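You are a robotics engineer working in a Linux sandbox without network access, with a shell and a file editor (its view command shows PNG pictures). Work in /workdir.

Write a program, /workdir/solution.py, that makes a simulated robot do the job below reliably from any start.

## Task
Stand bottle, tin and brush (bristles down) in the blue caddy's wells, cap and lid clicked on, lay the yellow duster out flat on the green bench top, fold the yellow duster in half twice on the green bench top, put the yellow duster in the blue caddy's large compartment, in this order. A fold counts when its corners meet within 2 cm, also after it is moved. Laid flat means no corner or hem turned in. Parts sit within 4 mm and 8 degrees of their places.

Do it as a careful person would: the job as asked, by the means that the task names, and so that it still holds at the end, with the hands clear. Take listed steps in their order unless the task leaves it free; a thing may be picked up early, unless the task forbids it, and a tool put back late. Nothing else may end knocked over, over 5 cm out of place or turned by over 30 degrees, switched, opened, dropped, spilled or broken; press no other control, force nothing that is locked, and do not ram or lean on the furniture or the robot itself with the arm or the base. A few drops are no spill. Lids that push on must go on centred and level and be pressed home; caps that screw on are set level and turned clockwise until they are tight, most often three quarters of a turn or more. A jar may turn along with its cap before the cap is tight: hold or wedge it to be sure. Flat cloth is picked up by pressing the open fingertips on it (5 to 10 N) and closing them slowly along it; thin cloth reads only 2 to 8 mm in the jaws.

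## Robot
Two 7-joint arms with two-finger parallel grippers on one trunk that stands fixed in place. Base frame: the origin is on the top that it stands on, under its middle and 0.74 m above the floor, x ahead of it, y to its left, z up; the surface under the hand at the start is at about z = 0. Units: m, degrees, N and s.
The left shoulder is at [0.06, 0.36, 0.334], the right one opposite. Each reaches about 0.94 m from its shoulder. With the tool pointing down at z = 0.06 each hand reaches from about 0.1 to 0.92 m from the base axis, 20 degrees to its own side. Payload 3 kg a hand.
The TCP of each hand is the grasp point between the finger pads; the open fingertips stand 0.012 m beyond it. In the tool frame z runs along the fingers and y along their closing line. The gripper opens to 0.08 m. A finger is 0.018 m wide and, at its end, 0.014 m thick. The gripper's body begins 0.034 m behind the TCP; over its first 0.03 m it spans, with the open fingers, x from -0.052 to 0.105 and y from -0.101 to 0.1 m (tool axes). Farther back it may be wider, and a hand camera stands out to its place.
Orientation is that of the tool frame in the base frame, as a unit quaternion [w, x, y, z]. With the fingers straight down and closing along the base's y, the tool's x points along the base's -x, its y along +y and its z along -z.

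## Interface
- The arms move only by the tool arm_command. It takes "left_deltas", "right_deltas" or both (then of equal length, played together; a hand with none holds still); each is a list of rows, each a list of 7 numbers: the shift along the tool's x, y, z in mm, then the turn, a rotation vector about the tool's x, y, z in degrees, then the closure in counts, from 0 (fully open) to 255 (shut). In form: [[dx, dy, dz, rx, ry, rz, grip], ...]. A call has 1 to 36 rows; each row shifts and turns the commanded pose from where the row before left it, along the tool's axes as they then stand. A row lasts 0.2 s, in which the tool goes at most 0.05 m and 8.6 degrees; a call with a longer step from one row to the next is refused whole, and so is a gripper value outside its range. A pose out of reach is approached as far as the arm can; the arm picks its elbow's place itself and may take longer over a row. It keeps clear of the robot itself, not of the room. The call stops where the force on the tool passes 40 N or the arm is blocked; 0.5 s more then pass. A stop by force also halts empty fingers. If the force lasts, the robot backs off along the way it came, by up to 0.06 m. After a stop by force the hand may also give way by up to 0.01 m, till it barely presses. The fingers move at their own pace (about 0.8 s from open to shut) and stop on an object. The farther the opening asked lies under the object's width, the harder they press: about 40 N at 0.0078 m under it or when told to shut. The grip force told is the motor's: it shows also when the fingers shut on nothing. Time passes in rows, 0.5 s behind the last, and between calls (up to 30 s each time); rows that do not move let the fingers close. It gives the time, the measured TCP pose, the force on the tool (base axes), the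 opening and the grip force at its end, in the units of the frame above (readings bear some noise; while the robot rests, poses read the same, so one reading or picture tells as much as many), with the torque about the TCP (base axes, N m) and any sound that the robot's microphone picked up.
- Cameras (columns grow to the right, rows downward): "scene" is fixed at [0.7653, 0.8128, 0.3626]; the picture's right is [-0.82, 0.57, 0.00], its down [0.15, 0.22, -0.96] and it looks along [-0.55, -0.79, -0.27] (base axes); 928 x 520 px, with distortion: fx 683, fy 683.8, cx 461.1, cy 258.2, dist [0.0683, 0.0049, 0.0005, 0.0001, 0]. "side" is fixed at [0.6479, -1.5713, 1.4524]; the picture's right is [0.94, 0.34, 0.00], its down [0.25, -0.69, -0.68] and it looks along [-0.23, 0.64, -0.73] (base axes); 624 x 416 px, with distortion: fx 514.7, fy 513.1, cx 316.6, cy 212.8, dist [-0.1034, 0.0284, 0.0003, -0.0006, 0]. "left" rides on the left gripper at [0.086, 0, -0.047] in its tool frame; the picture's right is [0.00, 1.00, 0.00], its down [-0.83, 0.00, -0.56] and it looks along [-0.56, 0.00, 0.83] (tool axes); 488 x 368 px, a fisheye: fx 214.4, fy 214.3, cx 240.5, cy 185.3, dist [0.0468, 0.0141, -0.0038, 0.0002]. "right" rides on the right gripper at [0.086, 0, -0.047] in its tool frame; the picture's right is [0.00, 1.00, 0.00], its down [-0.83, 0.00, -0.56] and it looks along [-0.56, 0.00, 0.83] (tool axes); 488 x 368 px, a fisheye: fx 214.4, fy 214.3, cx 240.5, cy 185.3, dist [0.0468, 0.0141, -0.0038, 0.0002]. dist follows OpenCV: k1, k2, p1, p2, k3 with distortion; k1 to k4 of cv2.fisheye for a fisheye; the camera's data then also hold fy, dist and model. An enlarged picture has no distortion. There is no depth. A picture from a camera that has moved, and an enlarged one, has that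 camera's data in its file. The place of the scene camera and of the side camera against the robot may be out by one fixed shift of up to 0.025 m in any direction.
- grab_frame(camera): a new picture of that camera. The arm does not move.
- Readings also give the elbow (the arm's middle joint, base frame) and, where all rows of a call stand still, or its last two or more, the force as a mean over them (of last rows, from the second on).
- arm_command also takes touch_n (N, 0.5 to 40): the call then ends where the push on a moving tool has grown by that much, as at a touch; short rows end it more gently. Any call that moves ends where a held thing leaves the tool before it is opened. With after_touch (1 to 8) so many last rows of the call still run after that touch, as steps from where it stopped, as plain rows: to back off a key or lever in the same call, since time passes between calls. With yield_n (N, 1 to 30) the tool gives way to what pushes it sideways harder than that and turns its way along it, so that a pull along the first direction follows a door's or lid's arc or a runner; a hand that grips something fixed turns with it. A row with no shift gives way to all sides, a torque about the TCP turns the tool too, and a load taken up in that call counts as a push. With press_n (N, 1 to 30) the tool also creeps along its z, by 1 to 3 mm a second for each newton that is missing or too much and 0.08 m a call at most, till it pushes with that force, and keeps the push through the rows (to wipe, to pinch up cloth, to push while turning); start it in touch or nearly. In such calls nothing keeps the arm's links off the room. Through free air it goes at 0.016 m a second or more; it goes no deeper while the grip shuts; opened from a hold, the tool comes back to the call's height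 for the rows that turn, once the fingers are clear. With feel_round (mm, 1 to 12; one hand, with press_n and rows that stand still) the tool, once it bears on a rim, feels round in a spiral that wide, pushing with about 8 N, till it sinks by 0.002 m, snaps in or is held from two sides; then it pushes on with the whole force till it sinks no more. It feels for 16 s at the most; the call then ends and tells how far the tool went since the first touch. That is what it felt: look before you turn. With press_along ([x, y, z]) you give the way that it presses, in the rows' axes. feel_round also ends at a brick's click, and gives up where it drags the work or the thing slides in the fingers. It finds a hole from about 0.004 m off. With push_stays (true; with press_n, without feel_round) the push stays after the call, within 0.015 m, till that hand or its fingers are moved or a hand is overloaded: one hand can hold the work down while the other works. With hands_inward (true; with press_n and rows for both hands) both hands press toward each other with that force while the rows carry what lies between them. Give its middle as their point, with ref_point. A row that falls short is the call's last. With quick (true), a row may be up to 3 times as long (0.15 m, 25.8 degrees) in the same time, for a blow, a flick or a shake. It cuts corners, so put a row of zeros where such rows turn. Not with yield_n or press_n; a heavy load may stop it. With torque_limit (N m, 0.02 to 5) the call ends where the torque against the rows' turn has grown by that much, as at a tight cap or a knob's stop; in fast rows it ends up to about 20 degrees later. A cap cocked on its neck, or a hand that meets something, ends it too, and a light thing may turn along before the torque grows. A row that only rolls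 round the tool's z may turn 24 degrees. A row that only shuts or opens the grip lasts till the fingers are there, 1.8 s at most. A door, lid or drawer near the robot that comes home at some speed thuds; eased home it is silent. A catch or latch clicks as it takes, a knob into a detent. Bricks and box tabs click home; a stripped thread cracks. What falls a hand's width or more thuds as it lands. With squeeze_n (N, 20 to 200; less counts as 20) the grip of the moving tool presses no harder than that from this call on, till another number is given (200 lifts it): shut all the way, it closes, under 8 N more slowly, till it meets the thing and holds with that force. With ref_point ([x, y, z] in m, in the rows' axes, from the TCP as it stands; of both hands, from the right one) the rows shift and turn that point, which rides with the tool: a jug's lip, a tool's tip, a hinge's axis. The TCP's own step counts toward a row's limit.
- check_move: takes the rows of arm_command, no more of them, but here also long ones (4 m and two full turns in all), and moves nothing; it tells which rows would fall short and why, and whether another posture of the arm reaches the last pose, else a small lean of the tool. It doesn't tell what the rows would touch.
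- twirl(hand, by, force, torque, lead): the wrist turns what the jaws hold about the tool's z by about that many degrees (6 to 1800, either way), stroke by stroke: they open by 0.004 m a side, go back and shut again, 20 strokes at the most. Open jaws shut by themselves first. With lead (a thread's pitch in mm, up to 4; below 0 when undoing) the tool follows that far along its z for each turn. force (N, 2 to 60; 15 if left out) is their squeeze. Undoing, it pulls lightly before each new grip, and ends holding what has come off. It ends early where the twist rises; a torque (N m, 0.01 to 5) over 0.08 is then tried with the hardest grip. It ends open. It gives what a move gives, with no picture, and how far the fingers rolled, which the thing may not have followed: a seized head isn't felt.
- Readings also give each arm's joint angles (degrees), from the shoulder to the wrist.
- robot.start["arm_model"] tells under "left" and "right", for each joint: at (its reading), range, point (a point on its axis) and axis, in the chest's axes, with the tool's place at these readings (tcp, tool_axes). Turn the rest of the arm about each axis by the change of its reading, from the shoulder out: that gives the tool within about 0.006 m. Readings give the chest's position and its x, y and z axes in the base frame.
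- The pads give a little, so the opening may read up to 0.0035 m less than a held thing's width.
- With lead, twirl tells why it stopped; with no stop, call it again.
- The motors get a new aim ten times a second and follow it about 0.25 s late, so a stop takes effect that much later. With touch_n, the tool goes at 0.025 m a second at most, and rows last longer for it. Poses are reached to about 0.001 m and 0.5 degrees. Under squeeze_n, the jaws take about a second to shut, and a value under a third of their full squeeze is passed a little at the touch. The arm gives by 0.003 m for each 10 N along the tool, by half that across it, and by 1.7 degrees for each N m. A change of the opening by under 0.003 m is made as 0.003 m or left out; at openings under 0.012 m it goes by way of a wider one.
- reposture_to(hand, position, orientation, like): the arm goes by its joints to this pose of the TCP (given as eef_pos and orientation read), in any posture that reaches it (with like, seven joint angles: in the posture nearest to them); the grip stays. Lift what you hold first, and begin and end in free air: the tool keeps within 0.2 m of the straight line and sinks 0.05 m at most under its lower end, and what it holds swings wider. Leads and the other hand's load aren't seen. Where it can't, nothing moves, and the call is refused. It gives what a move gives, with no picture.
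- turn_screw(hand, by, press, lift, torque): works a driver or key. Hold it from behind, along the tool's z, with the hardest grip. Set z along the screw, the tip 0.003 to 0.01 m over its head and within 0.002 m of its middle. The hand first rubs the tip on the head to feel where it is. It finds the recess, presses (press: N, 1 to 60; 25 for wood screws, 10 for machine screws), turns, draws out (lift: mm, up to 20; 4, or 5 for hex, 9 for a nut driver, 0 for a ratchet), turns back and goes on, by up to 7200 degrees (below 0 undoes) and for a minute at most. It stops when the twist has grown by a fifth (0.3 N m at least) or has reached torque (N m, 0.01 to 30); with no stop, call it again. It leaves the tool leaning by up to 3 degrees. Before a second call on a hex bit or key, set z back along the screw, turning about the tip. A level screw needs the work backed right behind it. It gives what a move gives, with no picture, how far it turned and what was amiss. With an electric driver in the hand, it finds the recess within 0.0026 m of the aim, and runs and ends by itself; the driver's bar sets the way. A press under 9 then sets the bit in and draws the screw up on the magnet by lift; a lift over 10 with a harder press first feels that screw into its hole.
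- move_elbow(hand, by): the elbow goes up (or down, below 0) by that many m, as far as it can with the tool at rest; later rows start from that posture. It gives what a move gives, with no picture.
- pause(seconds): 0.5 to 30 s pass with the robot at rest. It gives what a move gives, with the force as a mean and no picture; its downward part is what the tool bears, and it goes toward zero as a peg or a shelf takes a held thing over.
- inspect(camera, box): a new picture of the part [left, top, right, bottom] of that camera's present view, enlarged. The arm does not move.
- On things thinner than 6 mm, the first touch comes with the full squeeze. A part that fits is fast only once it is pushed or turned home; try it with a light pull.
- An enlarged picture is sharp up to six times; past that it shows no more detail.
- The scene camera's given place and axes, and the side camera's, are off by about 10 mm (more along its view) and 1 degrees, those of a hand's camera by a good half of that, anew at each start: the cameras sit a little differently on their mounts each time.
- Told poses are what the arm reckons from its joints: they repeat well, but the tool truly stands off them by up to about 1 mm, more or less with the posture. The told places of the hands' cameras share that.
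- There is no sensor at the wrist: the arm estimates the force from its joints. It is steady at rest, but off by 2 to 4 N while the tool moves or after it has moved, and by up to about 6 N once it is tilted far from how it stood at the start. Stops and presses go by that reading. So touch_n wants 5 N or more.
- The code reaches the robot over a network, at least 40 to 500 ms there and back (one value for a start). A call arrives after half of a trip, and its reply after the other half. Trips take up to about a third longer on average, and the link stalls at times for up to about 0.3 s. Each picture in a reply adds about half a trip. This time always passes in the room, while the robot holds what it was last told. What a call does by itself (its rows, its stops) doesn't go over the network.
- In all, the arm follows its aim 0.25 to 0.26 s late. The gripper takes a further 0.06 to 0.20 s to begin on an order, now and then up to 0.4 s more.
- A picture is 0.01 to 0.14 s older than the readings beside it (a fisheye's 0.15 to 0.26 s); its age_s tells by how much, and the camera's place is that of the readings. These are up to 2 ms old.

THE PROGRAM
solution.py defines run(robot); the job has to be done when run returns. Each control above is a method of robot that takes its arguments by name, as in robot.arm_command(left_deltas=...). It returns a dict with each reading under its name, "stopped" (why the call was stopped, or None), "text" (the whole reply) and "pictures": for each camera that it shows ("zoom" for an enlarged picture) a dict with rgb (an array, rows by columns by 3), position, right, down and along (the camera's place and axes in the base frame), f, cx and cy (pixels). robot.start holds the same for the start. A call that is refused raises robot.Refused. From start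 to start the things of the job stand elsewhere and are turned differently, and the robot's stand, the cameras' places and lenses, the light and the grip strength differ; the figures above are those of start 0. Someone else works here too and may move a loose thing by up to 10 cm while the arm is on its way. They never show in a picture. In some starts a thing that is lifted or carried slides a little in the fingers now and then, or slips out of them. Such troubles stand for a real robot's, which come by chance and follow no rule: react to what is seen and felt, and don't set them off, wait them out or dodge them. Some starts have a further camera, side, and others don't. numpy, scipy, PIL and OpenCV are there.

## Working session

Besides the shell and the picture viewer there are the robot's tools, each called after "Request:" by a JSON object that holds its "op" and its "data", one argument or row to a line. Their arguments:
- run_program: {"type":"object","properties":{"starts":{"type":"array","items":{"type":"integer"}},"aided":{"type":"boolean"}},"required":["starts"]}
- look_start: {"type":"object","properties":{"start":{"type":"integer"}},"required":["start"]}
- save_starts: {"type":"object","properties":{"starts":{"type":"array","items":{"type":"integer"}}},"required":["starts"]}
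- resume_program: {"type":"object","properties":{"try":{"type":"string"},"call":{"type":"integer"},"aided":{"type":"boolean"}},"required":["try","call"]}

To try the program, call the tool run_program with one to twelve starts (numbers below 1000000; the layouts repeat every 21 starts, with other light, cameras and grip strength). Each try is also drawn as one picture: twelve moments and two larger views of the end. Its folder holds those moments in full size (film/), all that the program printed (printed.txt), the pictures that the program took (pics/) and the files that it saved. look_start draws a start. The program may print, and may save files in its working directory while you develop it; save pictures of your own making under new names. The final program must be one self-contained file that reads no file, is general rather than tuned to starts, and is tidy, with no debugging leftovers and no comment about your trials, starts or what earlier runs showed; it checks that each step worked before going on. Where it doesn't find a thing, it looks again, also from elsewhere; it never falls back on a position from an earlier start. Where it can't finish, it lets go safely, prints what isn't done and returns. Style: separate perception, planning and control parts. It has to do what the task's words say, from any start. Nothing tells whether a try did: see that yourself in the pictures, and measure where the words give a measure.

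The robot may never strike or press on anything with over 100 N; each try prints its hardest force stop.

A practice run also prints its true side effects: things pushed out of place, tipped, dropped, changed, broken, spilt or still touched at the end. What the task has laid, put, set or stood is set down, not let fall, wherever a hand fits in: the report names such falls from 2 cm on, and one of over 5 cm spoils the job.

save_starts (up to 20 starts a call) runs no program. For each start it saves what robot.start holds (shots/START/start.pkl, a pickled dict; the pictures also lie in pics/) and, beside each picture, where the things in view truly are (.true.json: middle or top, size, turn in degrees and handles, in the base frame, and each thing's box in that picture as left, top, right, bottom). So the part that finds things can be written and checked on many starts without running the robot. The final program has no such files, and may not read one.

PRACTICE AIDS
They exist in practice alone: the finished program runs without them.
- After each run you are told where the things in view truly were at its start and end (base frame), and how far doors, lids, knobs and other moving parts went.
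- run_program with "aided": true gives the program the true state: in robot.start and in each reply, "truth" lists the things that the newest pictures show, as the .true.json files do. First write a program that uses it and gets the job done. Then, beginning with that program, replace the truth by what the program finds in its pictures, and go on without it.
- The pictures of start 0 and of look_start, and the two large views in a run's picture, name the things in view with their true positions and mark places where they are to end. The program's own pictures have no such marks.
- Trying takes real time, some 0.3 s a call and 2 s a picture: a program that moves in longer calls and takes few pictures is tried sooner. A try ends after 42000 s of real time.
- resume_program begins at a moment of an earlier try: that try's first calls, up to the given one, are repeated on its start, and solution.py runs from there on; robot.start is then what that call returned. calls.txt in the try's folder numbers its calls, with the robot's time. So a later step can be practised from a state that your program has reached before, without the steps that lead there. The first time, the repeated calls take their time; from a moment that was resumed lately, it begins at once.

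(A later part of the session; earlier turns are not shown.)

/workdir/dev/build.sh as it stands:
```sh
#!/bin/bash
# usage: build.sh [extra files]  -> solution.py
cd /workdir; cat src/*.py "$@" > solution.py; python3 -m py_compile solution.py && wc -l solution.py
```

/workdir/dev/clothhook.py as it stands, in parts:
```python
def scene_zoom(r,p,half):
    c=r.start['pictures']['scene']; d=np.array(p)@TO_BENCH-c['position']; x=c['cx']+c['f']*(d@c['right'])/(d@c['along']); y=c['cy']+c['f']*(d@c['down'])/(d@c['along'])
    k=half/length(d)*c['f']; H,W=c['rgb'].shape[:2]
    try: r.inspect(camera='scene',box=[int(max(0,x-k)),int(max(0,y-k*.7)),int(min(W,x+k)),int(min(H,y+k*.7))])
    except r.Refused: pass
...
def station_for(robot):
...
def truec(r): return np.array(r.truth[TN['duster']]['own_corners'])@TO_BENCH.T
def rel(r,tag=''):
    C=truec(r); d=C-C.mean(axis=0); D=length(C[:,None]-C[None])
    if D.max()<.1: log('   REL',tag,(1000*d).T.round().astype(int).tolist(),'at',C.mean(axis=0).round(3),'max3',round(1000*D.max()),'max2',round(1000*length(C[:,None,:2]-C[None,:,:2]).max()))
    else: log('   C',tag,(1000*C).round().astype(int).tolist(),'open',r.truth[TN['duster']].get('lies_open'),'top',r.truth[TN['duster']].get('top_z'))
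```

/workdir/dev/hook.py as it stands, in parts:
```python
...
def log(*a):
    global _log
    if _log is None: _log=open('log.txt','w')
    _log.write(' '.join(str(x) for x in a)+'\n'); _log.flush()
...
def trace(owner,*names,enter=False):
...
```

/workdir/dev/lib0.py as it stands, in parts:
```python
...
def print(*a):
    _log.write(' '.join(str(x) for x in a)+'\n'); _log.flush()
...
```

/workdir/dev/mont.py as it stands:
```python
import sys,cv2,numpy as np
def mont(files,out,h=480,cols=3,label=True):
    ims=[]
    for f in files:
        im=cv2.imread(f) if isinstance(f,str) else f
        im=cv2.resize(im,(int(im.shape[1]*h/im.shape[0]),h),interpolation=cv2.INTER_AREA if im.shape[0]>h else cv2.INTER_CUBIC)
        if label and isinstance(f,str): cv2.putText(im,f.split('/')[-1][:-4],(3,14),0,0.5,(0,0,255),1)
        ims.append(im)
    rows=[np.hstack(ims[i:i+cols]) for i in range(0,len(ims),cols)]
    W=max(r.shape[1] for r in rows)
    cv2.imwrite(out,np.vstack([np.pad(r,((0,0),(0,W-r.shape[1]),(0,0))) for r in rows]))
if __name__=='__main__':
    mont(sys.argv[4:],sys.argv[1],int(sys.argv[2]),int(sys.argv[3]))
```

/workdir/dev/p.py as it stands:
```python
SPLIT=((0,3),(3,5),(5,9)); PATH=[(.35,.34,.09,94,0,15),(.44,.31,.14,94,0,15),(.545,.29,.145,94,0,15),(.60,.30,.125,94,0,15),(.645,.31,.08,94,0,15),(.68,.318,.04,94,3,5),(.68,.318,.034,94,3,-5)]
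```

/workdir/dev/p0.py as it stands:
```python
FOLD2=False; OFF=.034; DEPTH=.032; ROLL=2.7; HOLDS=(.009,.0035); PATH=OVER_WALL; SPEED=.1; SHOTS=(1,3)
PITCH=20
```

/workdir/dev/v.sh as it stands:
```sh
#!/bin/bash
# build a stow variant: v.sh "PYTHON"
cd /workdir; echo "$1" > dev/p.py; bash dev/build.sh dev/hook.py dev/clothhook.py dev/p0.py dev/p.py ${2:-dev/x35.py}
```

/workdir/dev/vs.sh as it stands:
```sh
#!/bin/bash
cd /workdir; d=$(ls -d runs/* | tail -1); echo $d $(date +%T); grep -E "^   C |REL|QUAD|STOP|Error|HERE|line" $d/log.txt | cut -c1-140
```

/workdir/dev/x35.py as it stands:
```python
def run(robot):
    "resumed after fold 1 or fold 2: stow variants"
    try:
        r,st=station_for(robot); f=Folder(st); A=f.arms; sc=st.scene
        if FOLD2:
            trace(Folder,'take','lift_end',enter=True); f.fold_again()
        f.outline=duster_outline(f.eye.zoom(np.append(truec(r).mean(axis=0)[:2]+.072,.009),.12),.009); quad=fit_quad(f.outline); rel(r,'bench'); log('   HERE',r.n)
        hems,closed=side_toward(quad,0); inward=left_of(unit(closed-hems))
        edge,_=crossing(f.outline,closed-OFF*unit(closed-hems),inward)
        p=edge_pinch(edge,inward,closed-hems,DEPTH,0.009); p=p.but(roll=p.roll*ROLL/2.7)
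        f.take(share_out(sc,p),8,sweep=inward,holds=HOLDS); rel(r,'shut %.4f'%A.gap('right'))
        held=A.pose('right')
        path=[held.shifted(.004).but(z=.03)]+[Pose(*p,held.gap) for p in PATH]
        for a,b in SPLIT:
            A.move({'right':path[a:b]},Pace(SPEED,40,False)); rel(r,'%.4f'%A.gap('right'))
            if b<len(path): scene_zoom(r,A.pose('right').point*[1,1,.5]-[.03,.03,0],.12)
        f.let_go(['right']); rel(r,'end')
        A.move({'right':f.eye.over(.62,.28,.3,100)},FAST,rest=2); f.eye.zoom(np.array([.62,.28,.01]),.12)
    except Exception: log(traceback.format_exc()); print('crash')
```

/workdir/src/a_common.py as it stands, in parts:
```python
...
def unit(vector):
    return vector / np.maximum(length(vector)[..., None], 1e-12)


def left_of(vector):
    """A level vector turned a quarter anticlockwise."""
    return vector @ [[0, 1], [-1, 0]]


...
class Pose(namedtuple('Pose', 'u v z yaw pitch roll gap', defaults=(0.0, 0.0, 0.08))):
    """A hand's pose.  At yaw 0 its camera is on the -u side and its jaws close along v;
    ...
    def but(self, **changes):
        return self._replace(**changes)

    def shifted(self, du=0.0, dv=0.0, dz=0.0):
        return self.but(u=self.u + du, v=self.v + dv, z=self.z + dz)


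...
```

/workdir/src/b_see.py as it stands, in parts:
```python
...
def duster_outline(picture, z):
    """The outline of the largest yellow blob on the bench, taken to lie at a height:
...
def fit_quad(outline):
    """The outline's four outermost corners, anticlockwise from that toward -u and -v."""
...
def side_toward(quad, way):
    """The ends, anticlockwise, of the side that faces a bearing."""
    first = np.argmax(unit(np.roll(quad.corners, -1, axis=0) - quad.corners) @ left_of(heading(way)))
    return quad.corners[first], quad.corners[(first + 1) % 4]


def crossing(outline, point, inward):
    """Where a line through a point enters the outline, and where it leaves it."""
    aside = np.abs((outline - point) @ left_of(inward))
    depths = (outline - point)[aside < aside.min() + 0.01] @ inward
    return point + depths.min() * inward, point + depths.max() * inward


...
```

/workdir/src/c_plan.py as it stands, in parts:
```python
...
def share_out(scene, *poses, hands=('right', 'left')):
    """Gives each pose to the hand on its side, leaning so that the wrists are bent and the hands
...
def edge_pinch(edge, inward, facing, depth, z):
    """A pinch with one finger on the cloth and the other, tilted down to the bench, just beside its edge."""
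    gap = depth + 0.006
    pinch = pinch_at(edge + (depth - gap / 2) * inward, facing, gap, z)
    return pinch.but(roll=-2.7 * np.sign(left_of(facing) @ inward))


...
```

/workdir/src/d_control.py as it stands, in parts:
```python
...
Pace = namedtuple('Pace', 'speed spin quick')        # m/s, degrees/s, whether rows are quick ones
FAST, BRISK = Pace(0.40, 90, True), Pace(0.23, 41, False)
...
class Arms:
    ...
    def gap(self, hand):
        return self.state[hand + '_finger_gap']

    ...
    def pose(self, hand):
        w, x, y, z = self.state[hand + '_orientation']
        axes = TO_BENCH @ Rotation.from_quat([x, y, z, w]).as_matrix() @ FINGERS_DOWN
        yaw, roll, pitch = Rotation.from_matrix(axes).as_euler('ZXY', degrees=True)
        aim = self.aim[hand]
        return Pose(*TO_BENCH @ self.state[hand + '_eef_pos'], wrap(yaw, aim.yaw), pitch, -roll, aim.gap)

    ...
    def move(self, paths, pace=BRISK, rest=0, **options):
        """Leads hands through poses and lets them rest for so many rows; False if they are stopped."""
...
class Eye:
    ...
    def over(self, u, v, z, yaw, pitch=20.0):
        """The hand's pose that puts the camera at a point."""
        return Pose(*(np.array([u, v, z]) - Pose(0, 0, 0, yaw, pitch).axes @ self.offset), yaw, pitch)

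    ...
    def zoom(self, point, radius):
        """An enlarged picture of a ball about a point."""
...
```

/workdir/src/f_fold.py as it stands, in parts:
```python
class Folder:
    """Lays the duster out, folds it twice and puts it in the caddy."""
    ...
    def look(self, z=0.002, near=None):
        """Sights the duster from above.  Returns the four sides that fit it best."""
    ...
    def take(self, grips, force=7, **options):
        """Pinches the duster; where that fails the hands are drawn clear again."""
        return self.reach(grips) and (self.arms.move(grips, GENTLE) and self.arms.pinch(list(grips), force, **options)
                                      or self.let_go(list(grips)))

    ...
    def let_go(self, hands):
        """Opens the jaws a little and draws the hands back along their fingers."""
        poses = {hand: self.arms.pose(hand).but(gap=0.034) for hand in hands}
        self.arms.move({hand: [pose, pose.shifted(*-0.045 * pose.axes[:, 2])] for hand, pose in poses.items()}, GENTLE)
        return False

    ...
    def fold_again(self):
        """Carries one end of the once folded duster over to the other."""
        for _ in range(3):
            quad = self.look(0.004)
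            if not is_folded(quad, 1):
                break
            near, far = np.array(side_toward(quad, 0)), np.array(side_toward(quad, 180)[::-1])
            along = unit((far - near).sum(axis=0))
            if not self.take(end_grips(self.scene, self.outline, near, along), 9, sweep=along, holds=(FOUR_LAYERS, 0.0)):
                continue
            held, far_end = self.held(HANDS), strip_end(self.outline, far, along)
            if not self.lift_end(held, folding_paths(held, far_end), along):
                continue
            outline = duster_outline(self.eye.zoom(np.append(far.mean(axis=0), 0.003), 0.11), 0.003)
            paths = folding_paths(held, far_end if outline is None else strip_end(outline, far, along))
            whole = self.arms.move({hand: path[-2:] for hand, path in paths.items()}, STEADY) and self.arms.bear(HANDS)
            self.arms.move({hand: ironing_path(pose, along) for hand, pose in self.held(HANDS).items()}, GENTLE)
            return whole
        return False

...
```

View /workdir/my/m.png

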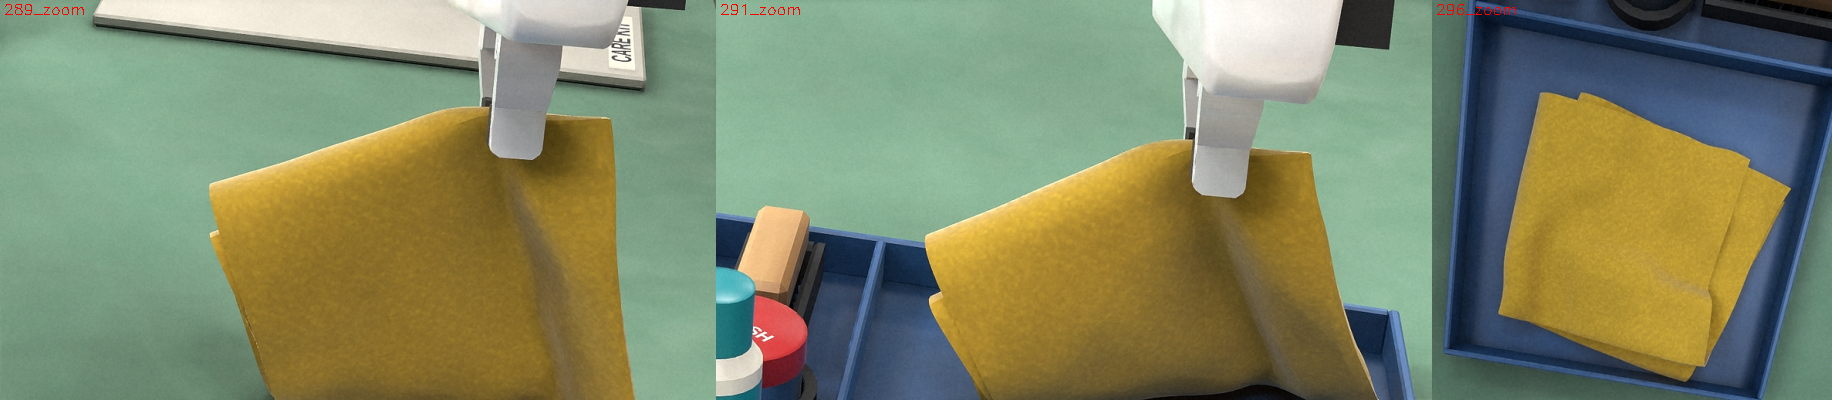

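```bash
cd /workdir
cat > dev/x37.py <<'EOF'
def run(robot):
    "resumed after fold 2: stow by the first crease"
    try:
        r,st=station_for(robot); f=Folder(st); A=f.arms; sc=st.scene
        if FOLD2:
            trace(Folder,'take','lift_end',enter=True); f.fold_again(); f.look(.009)
        f.outline=duster_outline(f.eye.zoom(np.append(truec(r).mean(axis=0)[:2]+.072,.009),.12),.009); quad=fit_quad(f.outline); rel(r,'bench'); log('   HERE',r.n)
        closed,opn=side_toward(quad,90); inward=left_of(unit(opn-closed))
        edge,_=crossing(f.outline,closed+OFF*unit(opn-closed),inward)
        p=edge_pinch(edge,inward,opn-closed,DEPTH,0.009); p=p.but(roll=p.roll*ROLL/2.7)
        f.take(share_out(sc,p),8,sweep=inward,holds=HOLDS); rel(r,'shut %.4f'%A.gap('right'))
        held=A.pose('right'); scene_zoom(r,held.point-[0,.0,0],.09)
        path=[held.shifted(0,.004).but(z=.026)]+[held.shifted(du,dv).but(z=z,yaw=held.yaw+dy) for du,dv,z,dy in TURN]+[Pose(*p,held.gap) for p in PATH]
        for a,b in SPLIT:
            A.move({'right':path[a:b]},Pace(SPEED,40,False)); rel(r,'%.4f'%A.gap('right'))
            if b<len(path): scene_zoom(r,A.pose('right').point*[1,1,.5]-[.03,.0,0],.12)
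        f.let_go(['right']); rel(r,'end')
        A.move({'right':f.eye.over(.62,.28,.3,100)},FAST,rest=2); f.eye.zoom(np.array([.62,.28,.01]),.12)
    except Exception: log(traceback.format_exc()); print('crash')
EOF
bash dev/v.sh "OFF=.085; DEPTH=.036; ROLL=4.5; HOLDS=(.0035,0.); TURN=((.04,-.005,.028,-30),(.09,-.03,.03,-60)); SPLIT=((0,4),(4,7),(7,12)); PATH=[(.39,.31,.04,90,0,5),(.445,.29,.07,90,0,20),(.545,.285,.078,90,0,20),(.62,.285,.065,90,0,15),(.678,.285,.04,90,3,5),(.678,.285,.034,90,3,-5)]" dev/x37.py
```

```text
1740 solution.py
```

Request:
{"op": "resume_program", "data": {
  "try": "085_start4",
  "call": 240,
  "aided": true
}}

```text
start 4: the program ran to its end; ended at 396 s after 15 calls; force stops 0; side effects: none; picture: runs/086_start4/film.png
truly, at the start (base frame, m): spray bottle middle [0.025, 0.18, 0.051], turned 133.0 degrees; polish tin middle [0.111, 0.212, 0.025], turned 133.0 degrees; grille brush middle [0.219, 0.311, 0.025], turned 133.0 degrees; teal cap middle [0.081, 0.135, 0.02], turned 133.0 degrees; red lid middle [0.17, 0.267, 0.014], turned 133.0 degrees; yellow duster middle [0.354, -0.015, 0.019], its own corners [[0.332, -0.123, 0.001], [0.287, -0.022, 0.001], [0.302, -0.011, 0.013], [0.46, -0.025, 0.001]], 25% lying open; green bench top top [0.248, -0.177, 0.0], turned 135.0 degrees; blue caddy's large compartment top [0.636, -0.24, 0.004], turned 135.0 degrees; blue caddy middle [0.608, -0.269, 0.013], turned 135.0 degrees
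truly, at the end (base frame, m): spray bottle middle [0.59, -0.396, 0.047], turned 137.0 degrees; polish tin middle [0.546, -0.352, 0.021], turned 2.0 degrees; grille brush middle [0.491, -0.299, 0.021], turned 136.0 degrees; teal cap middle [0.59, -0.396, 0.084], turned 147.0 degrees; red lid middle [0.546, -0.352, 0.037], turned 11.0 degrees; yellow duster middle [0.639, -0.254, 0.009], its own corners [[0.636, -0.159, 0.01], [0.643, -0.153, 0.009], [0.646, -0.155, 0.006], [0.627, -0.157, 0.009]], 26% lying open; green bench top top [0.248, -0.177, 0.0], turned 135.0 degrees; blue caddy's large compartment top [0.637, -0.241, 0.004], turned 135.0 degrees; blue caddy middle [0.609, -0.27, 0.013], turned 135.0 degrees; care kit board middle [0.134, 0.233, 0.004], turned 133.0 degrees
```

```bash
cd /workdir; bash dev/vs.sh; grep -E " r \[" runs/086*/log.txt | sed -n 2,5p | cut -c1-130; python3 dev/mont.py my/m.png 400 4 $(ls runs/086*/pics/*zoom.png | tail -4)
```

```text
runs/086_start4 14:19:35
   REL bench [[5, -3, -7, 6], [-2, -3, 7, -1], [2, 1, -3, -2]] at [0.169 0.232 0.005] max3 16 max2 16
   HERE 1
   REL shut 0.0051 [[4, -3, -7, 6], [-2, -4, 6, -1], [3, 1, -2, -2]] at [0.17  0.231 0.004] max3 15 max2 15
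   REL 0.0042 [[-1, -1, 5, -2], [-4, 3, 7, -7], [2, 1, -3, -2]] at [0.275 0.357 0.005] max3 16 max2 16
   REL 0.0040 [[-1, 2, 6, -7], [-3, 5, 6, -8], [1, 0, -3, 0]] at [0.527 0.345 0.008] max3 19 max2 19
     STOP stopped in row 6 (right hand): the held thing left the tool; the commanded pose is now the measured 
   REL 0.0040 [[0, 2, 5, -7], [-3, 5, 6, -9], [2, 1, -3, 1]] at [0.561 0.341 0.008] max3 20 max2 19
   REL end [[1, 1, 5, -7], [-4, 6, 6, -8], [1, 0, -3, 0]] at [0.561 0.341 0.008] max3 19 max2 19
  #4 t378.0 w17 r [0.2191 0.3635 0.0209] [-175.    -0.4   -4.4] F [-2. -1.  0.] gap 0.042 gf 0 q [ 50  37   2 115  -1  32 -87]
  #5 t380.0 w30 r [0.22   0.3505 0.0152] [-175.1   -0.1   -4.2] F [-1.  2.  5.] gap 0.0143 gf 0 q [ 51  37   2 118  -2  30 -86]
  #6 t381.4 w40 r [0.2205 0.3463 0.0153] [-174.7   -0.    -4.3] F [-2.  3.  5.] gap 0.0051 gf 5 q [ 50  36   2 119  -2  30 -86]
  #8 t385.6 w72 r [0.3903 0.3082 0.0384] [89.7  0.3  5.2] F [-1.  1. -0.] gap 0.0042 gf 4 q [ 60  31 -22 130  16  22 -18]
```

View /workdir/my/m.png

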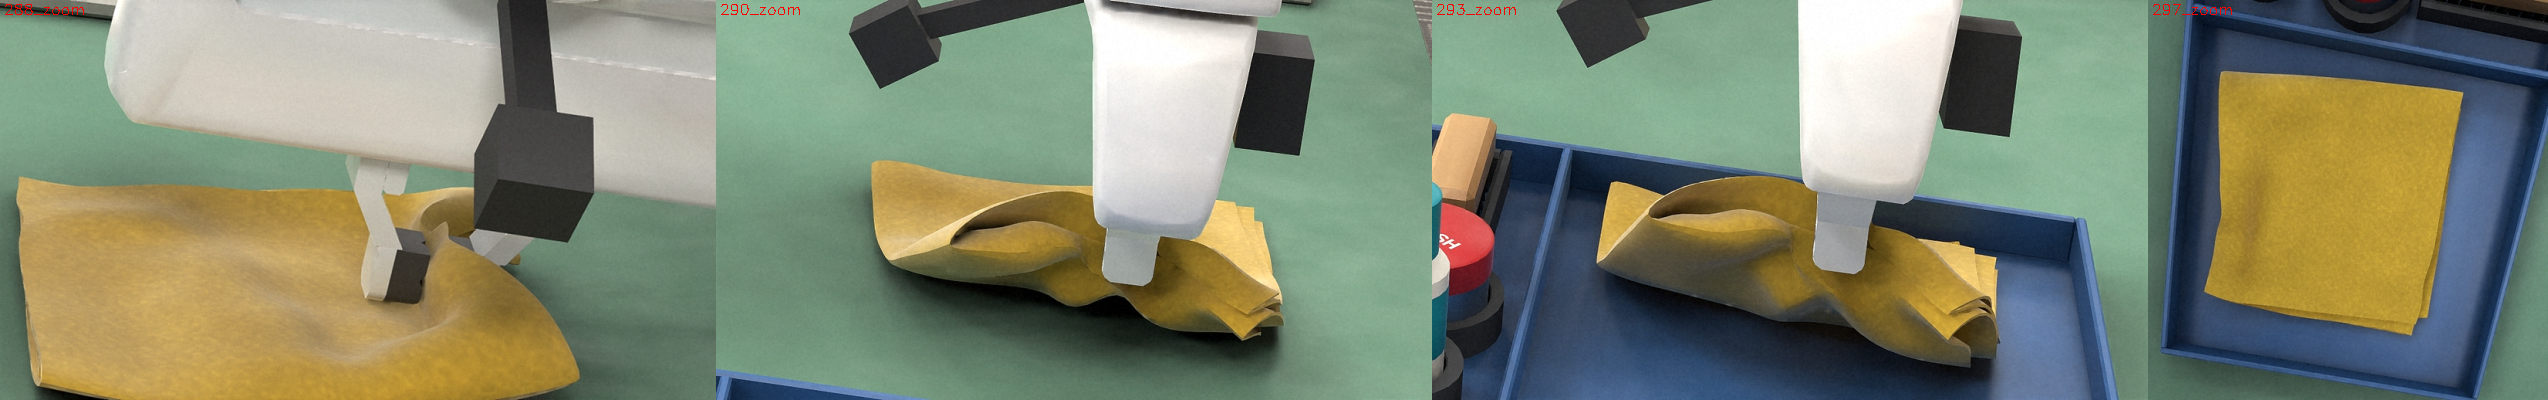

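```bash
cd /workdir
bash dev/v.sh "OFF=.085; DEPTH=.036; ROLL=4.5; HOLDS=(0.,); TURN=((.04,-.005,.028,-30),(.09,-.03,.03,-60)); SPLIT=((0,5),(5,7),(7,12)); PATH=[(.39,.31,.05,90,0,5),(.47,.29,.125,90,0,15),(.545,.285,.135,90,0,15),(.60,.285,.115,90,0,15),(.645,.285,.078,90,0,15),(.678,.285,.04,90,3,5),(.678,.285,.034,90,3,-5)]" dev/x37.py
```

```text
1740 solution.py
```

Request:
{"op": "resume_program", "data": {
  "try": "086_start4",
  "call": 240,
  "aided": true
}}

```text
start 4: the program ran to its end; ended at 396 s after 15 calls; force stops 0; side effects: none; picture: runs/087_start4/film.png
truly, at the start (base frame, m): spray bottle middle [0.025, 0.18, 0.051], turned 133.0 degrees; polish tin middle [0.111, 0.212, 0.025], turned 133.0 degrees; grille brush middle [0.219, 0.311, 0.025], turned 133.0 degrees; teal cap middle [0.081, 0.135, 0.02], turned 133.0 degrees; red lid middle [0.17, 0.267, 0.014], turned 133.0 degrees; yellow duster middle [0.354, -0.015, 0.019], its own corners [[0.332, -0.123, 0.001], [0.287, -0.022, 0.001], [0.302, -0.011, 0.013], [0.46, -0.025, 0.001]], 25% lying open; green bench top top [0.248, -0.177, 0.0], turned 135.0 degrees; blue caddy's large compartment top [0.636, -0.24, 0.004], turned 135.0 degrees; blue caddy middle [0.608, -0.269, 0.013], turned 135.0 degrees
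truly, at the end (base frame, m): spray bottle middle [0.59, -0.396, 0.047], turned 137.0 degrees; polish tin middle [0.546, -0.352, 0.021], turned 2.0 degrees; grille brush middle [0.491, -0.299, 0.021], turned 136.0 degrees; teal cap middle [0.59, -0.396, 0.084], turned 147.0 degrees; red lid middle [0.546, -0.352, 0.037], turned 11.0 degrees; yellow duster middle [0.642, -0.253, 0.009], its own corners [[0.642, -0.157, 0.01], [0.647, -0.153, 0.008], [0.646, -0.155, 0.006], [0.625, -0.157, 0.012]], 26% lying open; green bench top top [0.248, -0.177, 0.0], turned 135.0 degrees; blue caddy's large compartment top [0.637, -0.241, 0.004], turned 135.0 degrees; blue caddy middle [0.609, -0.27, 0.013], turned 135.0 degrees; care kit board middle [0.134, 0.233, 0.004], turned 133.0 degrees
```

```bash
cd /workdir; bash dev/vs.sh; python3 dev/mont.py my/m.png 400 4 $(ls runs/087*/pics/*zoom.png | tail -3)
```

```text
runs/087_start4 14:23:48
   REL bench [[5, -3, -7, 6], [-2, -3, 7, -1], [2, 1, -3, -2]] at [0.169 0.232 0.005] max3 16 max2 16
   HERE 1
   REL shut 0.0077 [[5, -3, -7, 6], [-2, -3, 6, -1], [3, 1, -2, -2]] at [0.171 0.233 0.004] max3 15 max2 15
   REL 0.0033 [[-2, 1, 7, -5], [-1, 4, 4, -7], [1, 0, -1, -1]] at [0.451 0.348 0.002] max3 16 max2 16
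   REL 0.0033 [[2, 4, 6, -12], [2, 6, 4, -11], [1, 0, -3, 2]] at [0.569 0.346 0.008] max3 24 max2 23
   REL 0.0033 [[2, 3, 4, -10], [0, 7, 5, -12], [1, -1, -3, 3]] at [0.563 0.343 0.009] max3 23 max2 22
   REL end [[2, 3, 4, -10], [0, 7, 5, -12], [1, -1, -3, 3]] at [0.563 0.343 0.009] max3 23 max2 22
```

View /workdir/my/m.png

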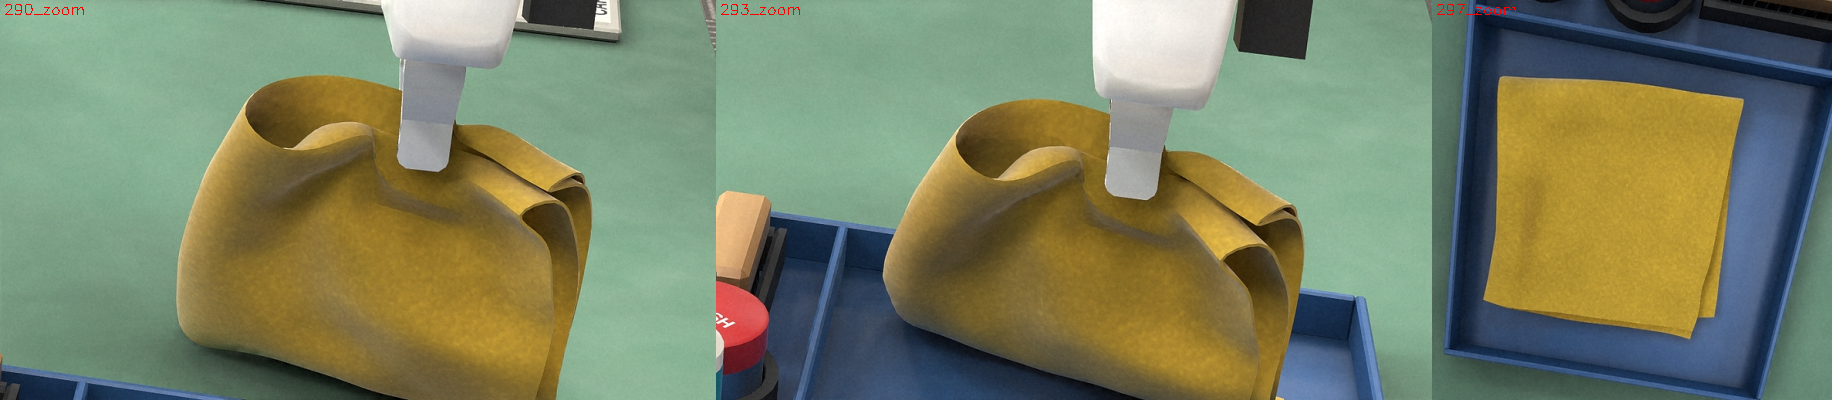

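```bash
cd /workdir && wc -l src/* && cat src/a_common.py src/g_run.py && cat dev/build.sh
```

```text
  149 src/a_common.py
  410 src/b_see.py
  437 src/c_plan.py
  159 src/d_control.py
  257 src/e_job.py
  186 src/f_fold.py
   15 src/g_run.py
 1613 total
"""Packs the panel-care kit into its caddy, then lays out, folds and stows the duster.

Everything is reckoned in the bench frame: the base frame turned so that u runs along the
bench and v across it.  Lengths are in metres, angles in degrees.
"""
from collections import namedtuple
from itertools import chain, combinations, islice, product

import cv2
import numpy as np
from scipy.spatial import cKDTree
from scipy.spatial.transform import Rotation


# ======================================================================================
# Geometry and the shapes of things
# ======================================================================================

def turn(axes, *angles):
    """Rotation matrix of successive turns about the moving axes."""
    return Rotation.from_euler(axes, angles if len(angles) > 1 else angles[0], degrees=True).as_matrix()


def heading(angle):
    return np.array([np.cos(np.radians(angle)), np.sin(np.radians(angle))])


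def bearing(vector):
    return float(np.degrees(np.arctan2(vector[1], vector[0])))


def wrap(angle, about=0.0, period=360.0):
    """The equivalent of an angle that is nearest to another."""
    return about + (angle - about + period / 2) % period - period / 2


def length(vector):
    return np.linalg.norm(vector, axis=-1)


def unit(vector):
    return vector / np.maximum(length(vector)[..., None], 1e-12)


def left_of(vector):
    """A level vector turned a quarter anticlockwise."""
    return vector @ [[0, 1], [-1, 0]]


def ring(radius, z, count=96):
    return np.column_stack([radius * heading(np.arange(count) * 360 / count).T, np.full(count, z)])


def corners(half_u, half_v, z):
    return np.array([[half_u, half_v, z], [-half_u, half_v, z], [-half_u, -half_v, z], [half_u, -half_v, z]])


def lathe(*profile):
    """Points of a round body, from (radius, height) pairs."""
    return np.vstack([ring(radius, z) for radius, z in profile])


UP = np.array([0.0, 0.0, 1.0])
TO_BENCH = turn('Z', 45)
BENCH = (-0.29, 0.89, -0.34, 0.44)          # u and v limits of the bench top
HANDS = ('left', 'right')
FINGERS_DOWN = np.diag([-1.0, 1.0, -1.0])


def on_bench(point, margin=0.0):
    return BENCH[0] + margin < point[0] < BENCH[1] - margin and BENCH[2] + margin < point[1] < BENCH[3] - margin


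class Pose(namedtuple('Pose', 'u v z yaw pitch roll gap', defaults=(0.0, 0.0, 0.08))):
    """A hand's pose.  At yaw 0 its camera is on the -u side and its jaws close along v;
    a positive pitch points the fingers toward the camera's side."""

    @property
    def point(self):
        return np.array(self[:3])

    @property
    def axes(self):
        return turn('Z', self.yaw) @ FINGERS_DOWN @ turn('XY', self.roll, self.pitch)

    def but(self, **changes):
        return self._replace(**changes)

    def shifted(self, du=0.0, dv=0.0, dz=0.0):
        return self.but(u=self.u + du, v=self.v + dv, z=self.z + dz)


class Place(namedtuple('Place', 'u v z yaw tilt roll', defaults=(0.0, 0.0, 0.0))):
    """Where a thing's own frame is: its foot's middle, and how it is turned."""

    @property
    def point(self):
        return np.array(self[:3])

    @property
    def axes(self):
        return turn('ZYX', self.yaw, self.tilt, self.roll)

    def carry(self, points):
        return self.point + np.asarray(points) @ self.axes.T

    @property
    def upright(self):
        return self.tilt == 0 and self.roll == 0


CADDY_HALF, CADDY_FLOOR, CADDY_RIM = (0.110, 0.145), 0.004, 0.023
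COMPARTMENT = (0.0, 0.040)                  # middle of the large compartment, in the caddy
COMPARTMENT_HALF = (0.106, 0.101)
BOARD_TOP = 0.008
DUSTER_SIDE = 0.296

# colour: the colour that a part is known by;  patch: points of the surface of that colour
# hull: points of the whole part;  width: across the jaws;  grip: height of the grasp point
# well: its place in the caddy;  seat: height of its foot there;  mouth: height where it enters
# host: the part that it clicks on to
Part = namedtuple('Part', 'colour patch hull width height grip well seat mouth host', defaults=(None,))

CAP_HULL = lathe((0.0125, 0.0), (0.0125, 0.0225))
LID_HULL = lathe((0.025, 0.0), (0.025, 0.0125))
BRUSH_BACK = np.vstack([corners(0.0335, 0.0095, 0.017), corners(0.035, 0.009, 0.019), corners(0.033, 0.011, 0.019),
                        corners(0.035, 0.009, 0.031), corners(0.033, 0.011, 0.031), corners(0.032, 0.008, 0.034)])
PARTS = {
    'bottle': Part('teal', lathe((0.0169, 0.0295), (0.0169, 0.0552)),
                   lathe((0.017, 0.0), (0.017, 0.063), (0.0095, 0.079), (0.005, 0.086)),
                   0.034, 0.086, 0.052, (0.074, -0.103), CADDY_FLOOR, 0.026),
    'tin': Part('cream', ring(0.0205, 0.0338), lathe((0.024, 0.0), (0.024, 0.034)),
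                0.048, 0.034, 0.036, (0.012, -0.103), CADDY_FLOOR, 0.018),
    'brush': Part('wood', BRUSH_BACK, np.vstack([BRUSH_BACK, corners(0.032, 0.009, 0.0)]),
                  0.022, 0.034, 0.034, (-0.062, -0.103), CADDY_FLOOR, 0.020),
    'cap': Part('teal', CAP_HULL, CAP_HULL, 0.026, 0.023, 0.0165, (0.074, -0.103), 0.0725, 0.090, 'bottle'),
    'lid': Part('red', LID_HULL, LID_HULL, 0.050, 0.013, 0.0160, (0.012, -0.103), 0.030, 0.038, 'tin'),
}


def seat_of(name, caddy):
    """The place where a part is to end."""
    return Place(*caddy.carry([*PARTS[name].well, PARTS[name].seat]), caddy.yaw)


def in_caddy(point, caddy, margin=0.0):
    return (np.abs((point - caddy.point) @ caddy.axes)[:2] < np.add(CADDY_HALF, margin)).all()




def run(robot):
    station = Station(robot)
    undone = [f'put the {name} in its place' for name in PARTS] + ['lay out, fold and stow the duster']
    try:
        station.get_ready()
        packer = Packer(station)
        for name in PARTS:
            packer.pack(name)
            del undone[0]
        Folder(station).put_away()
    except (Stuck, robot.Refused) as reason:
        station.clear_hands()
        print(f'Stopped, since {reason}. Not done: {"; ".join(undone)}.')
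#!/bin/bash
# usage: build.sh [extra files]  -> solution.py
cd /workdir; cat src/*.py "$@" > solution.py; python3 -m py_compile solution.py && wc -l solution.py
```

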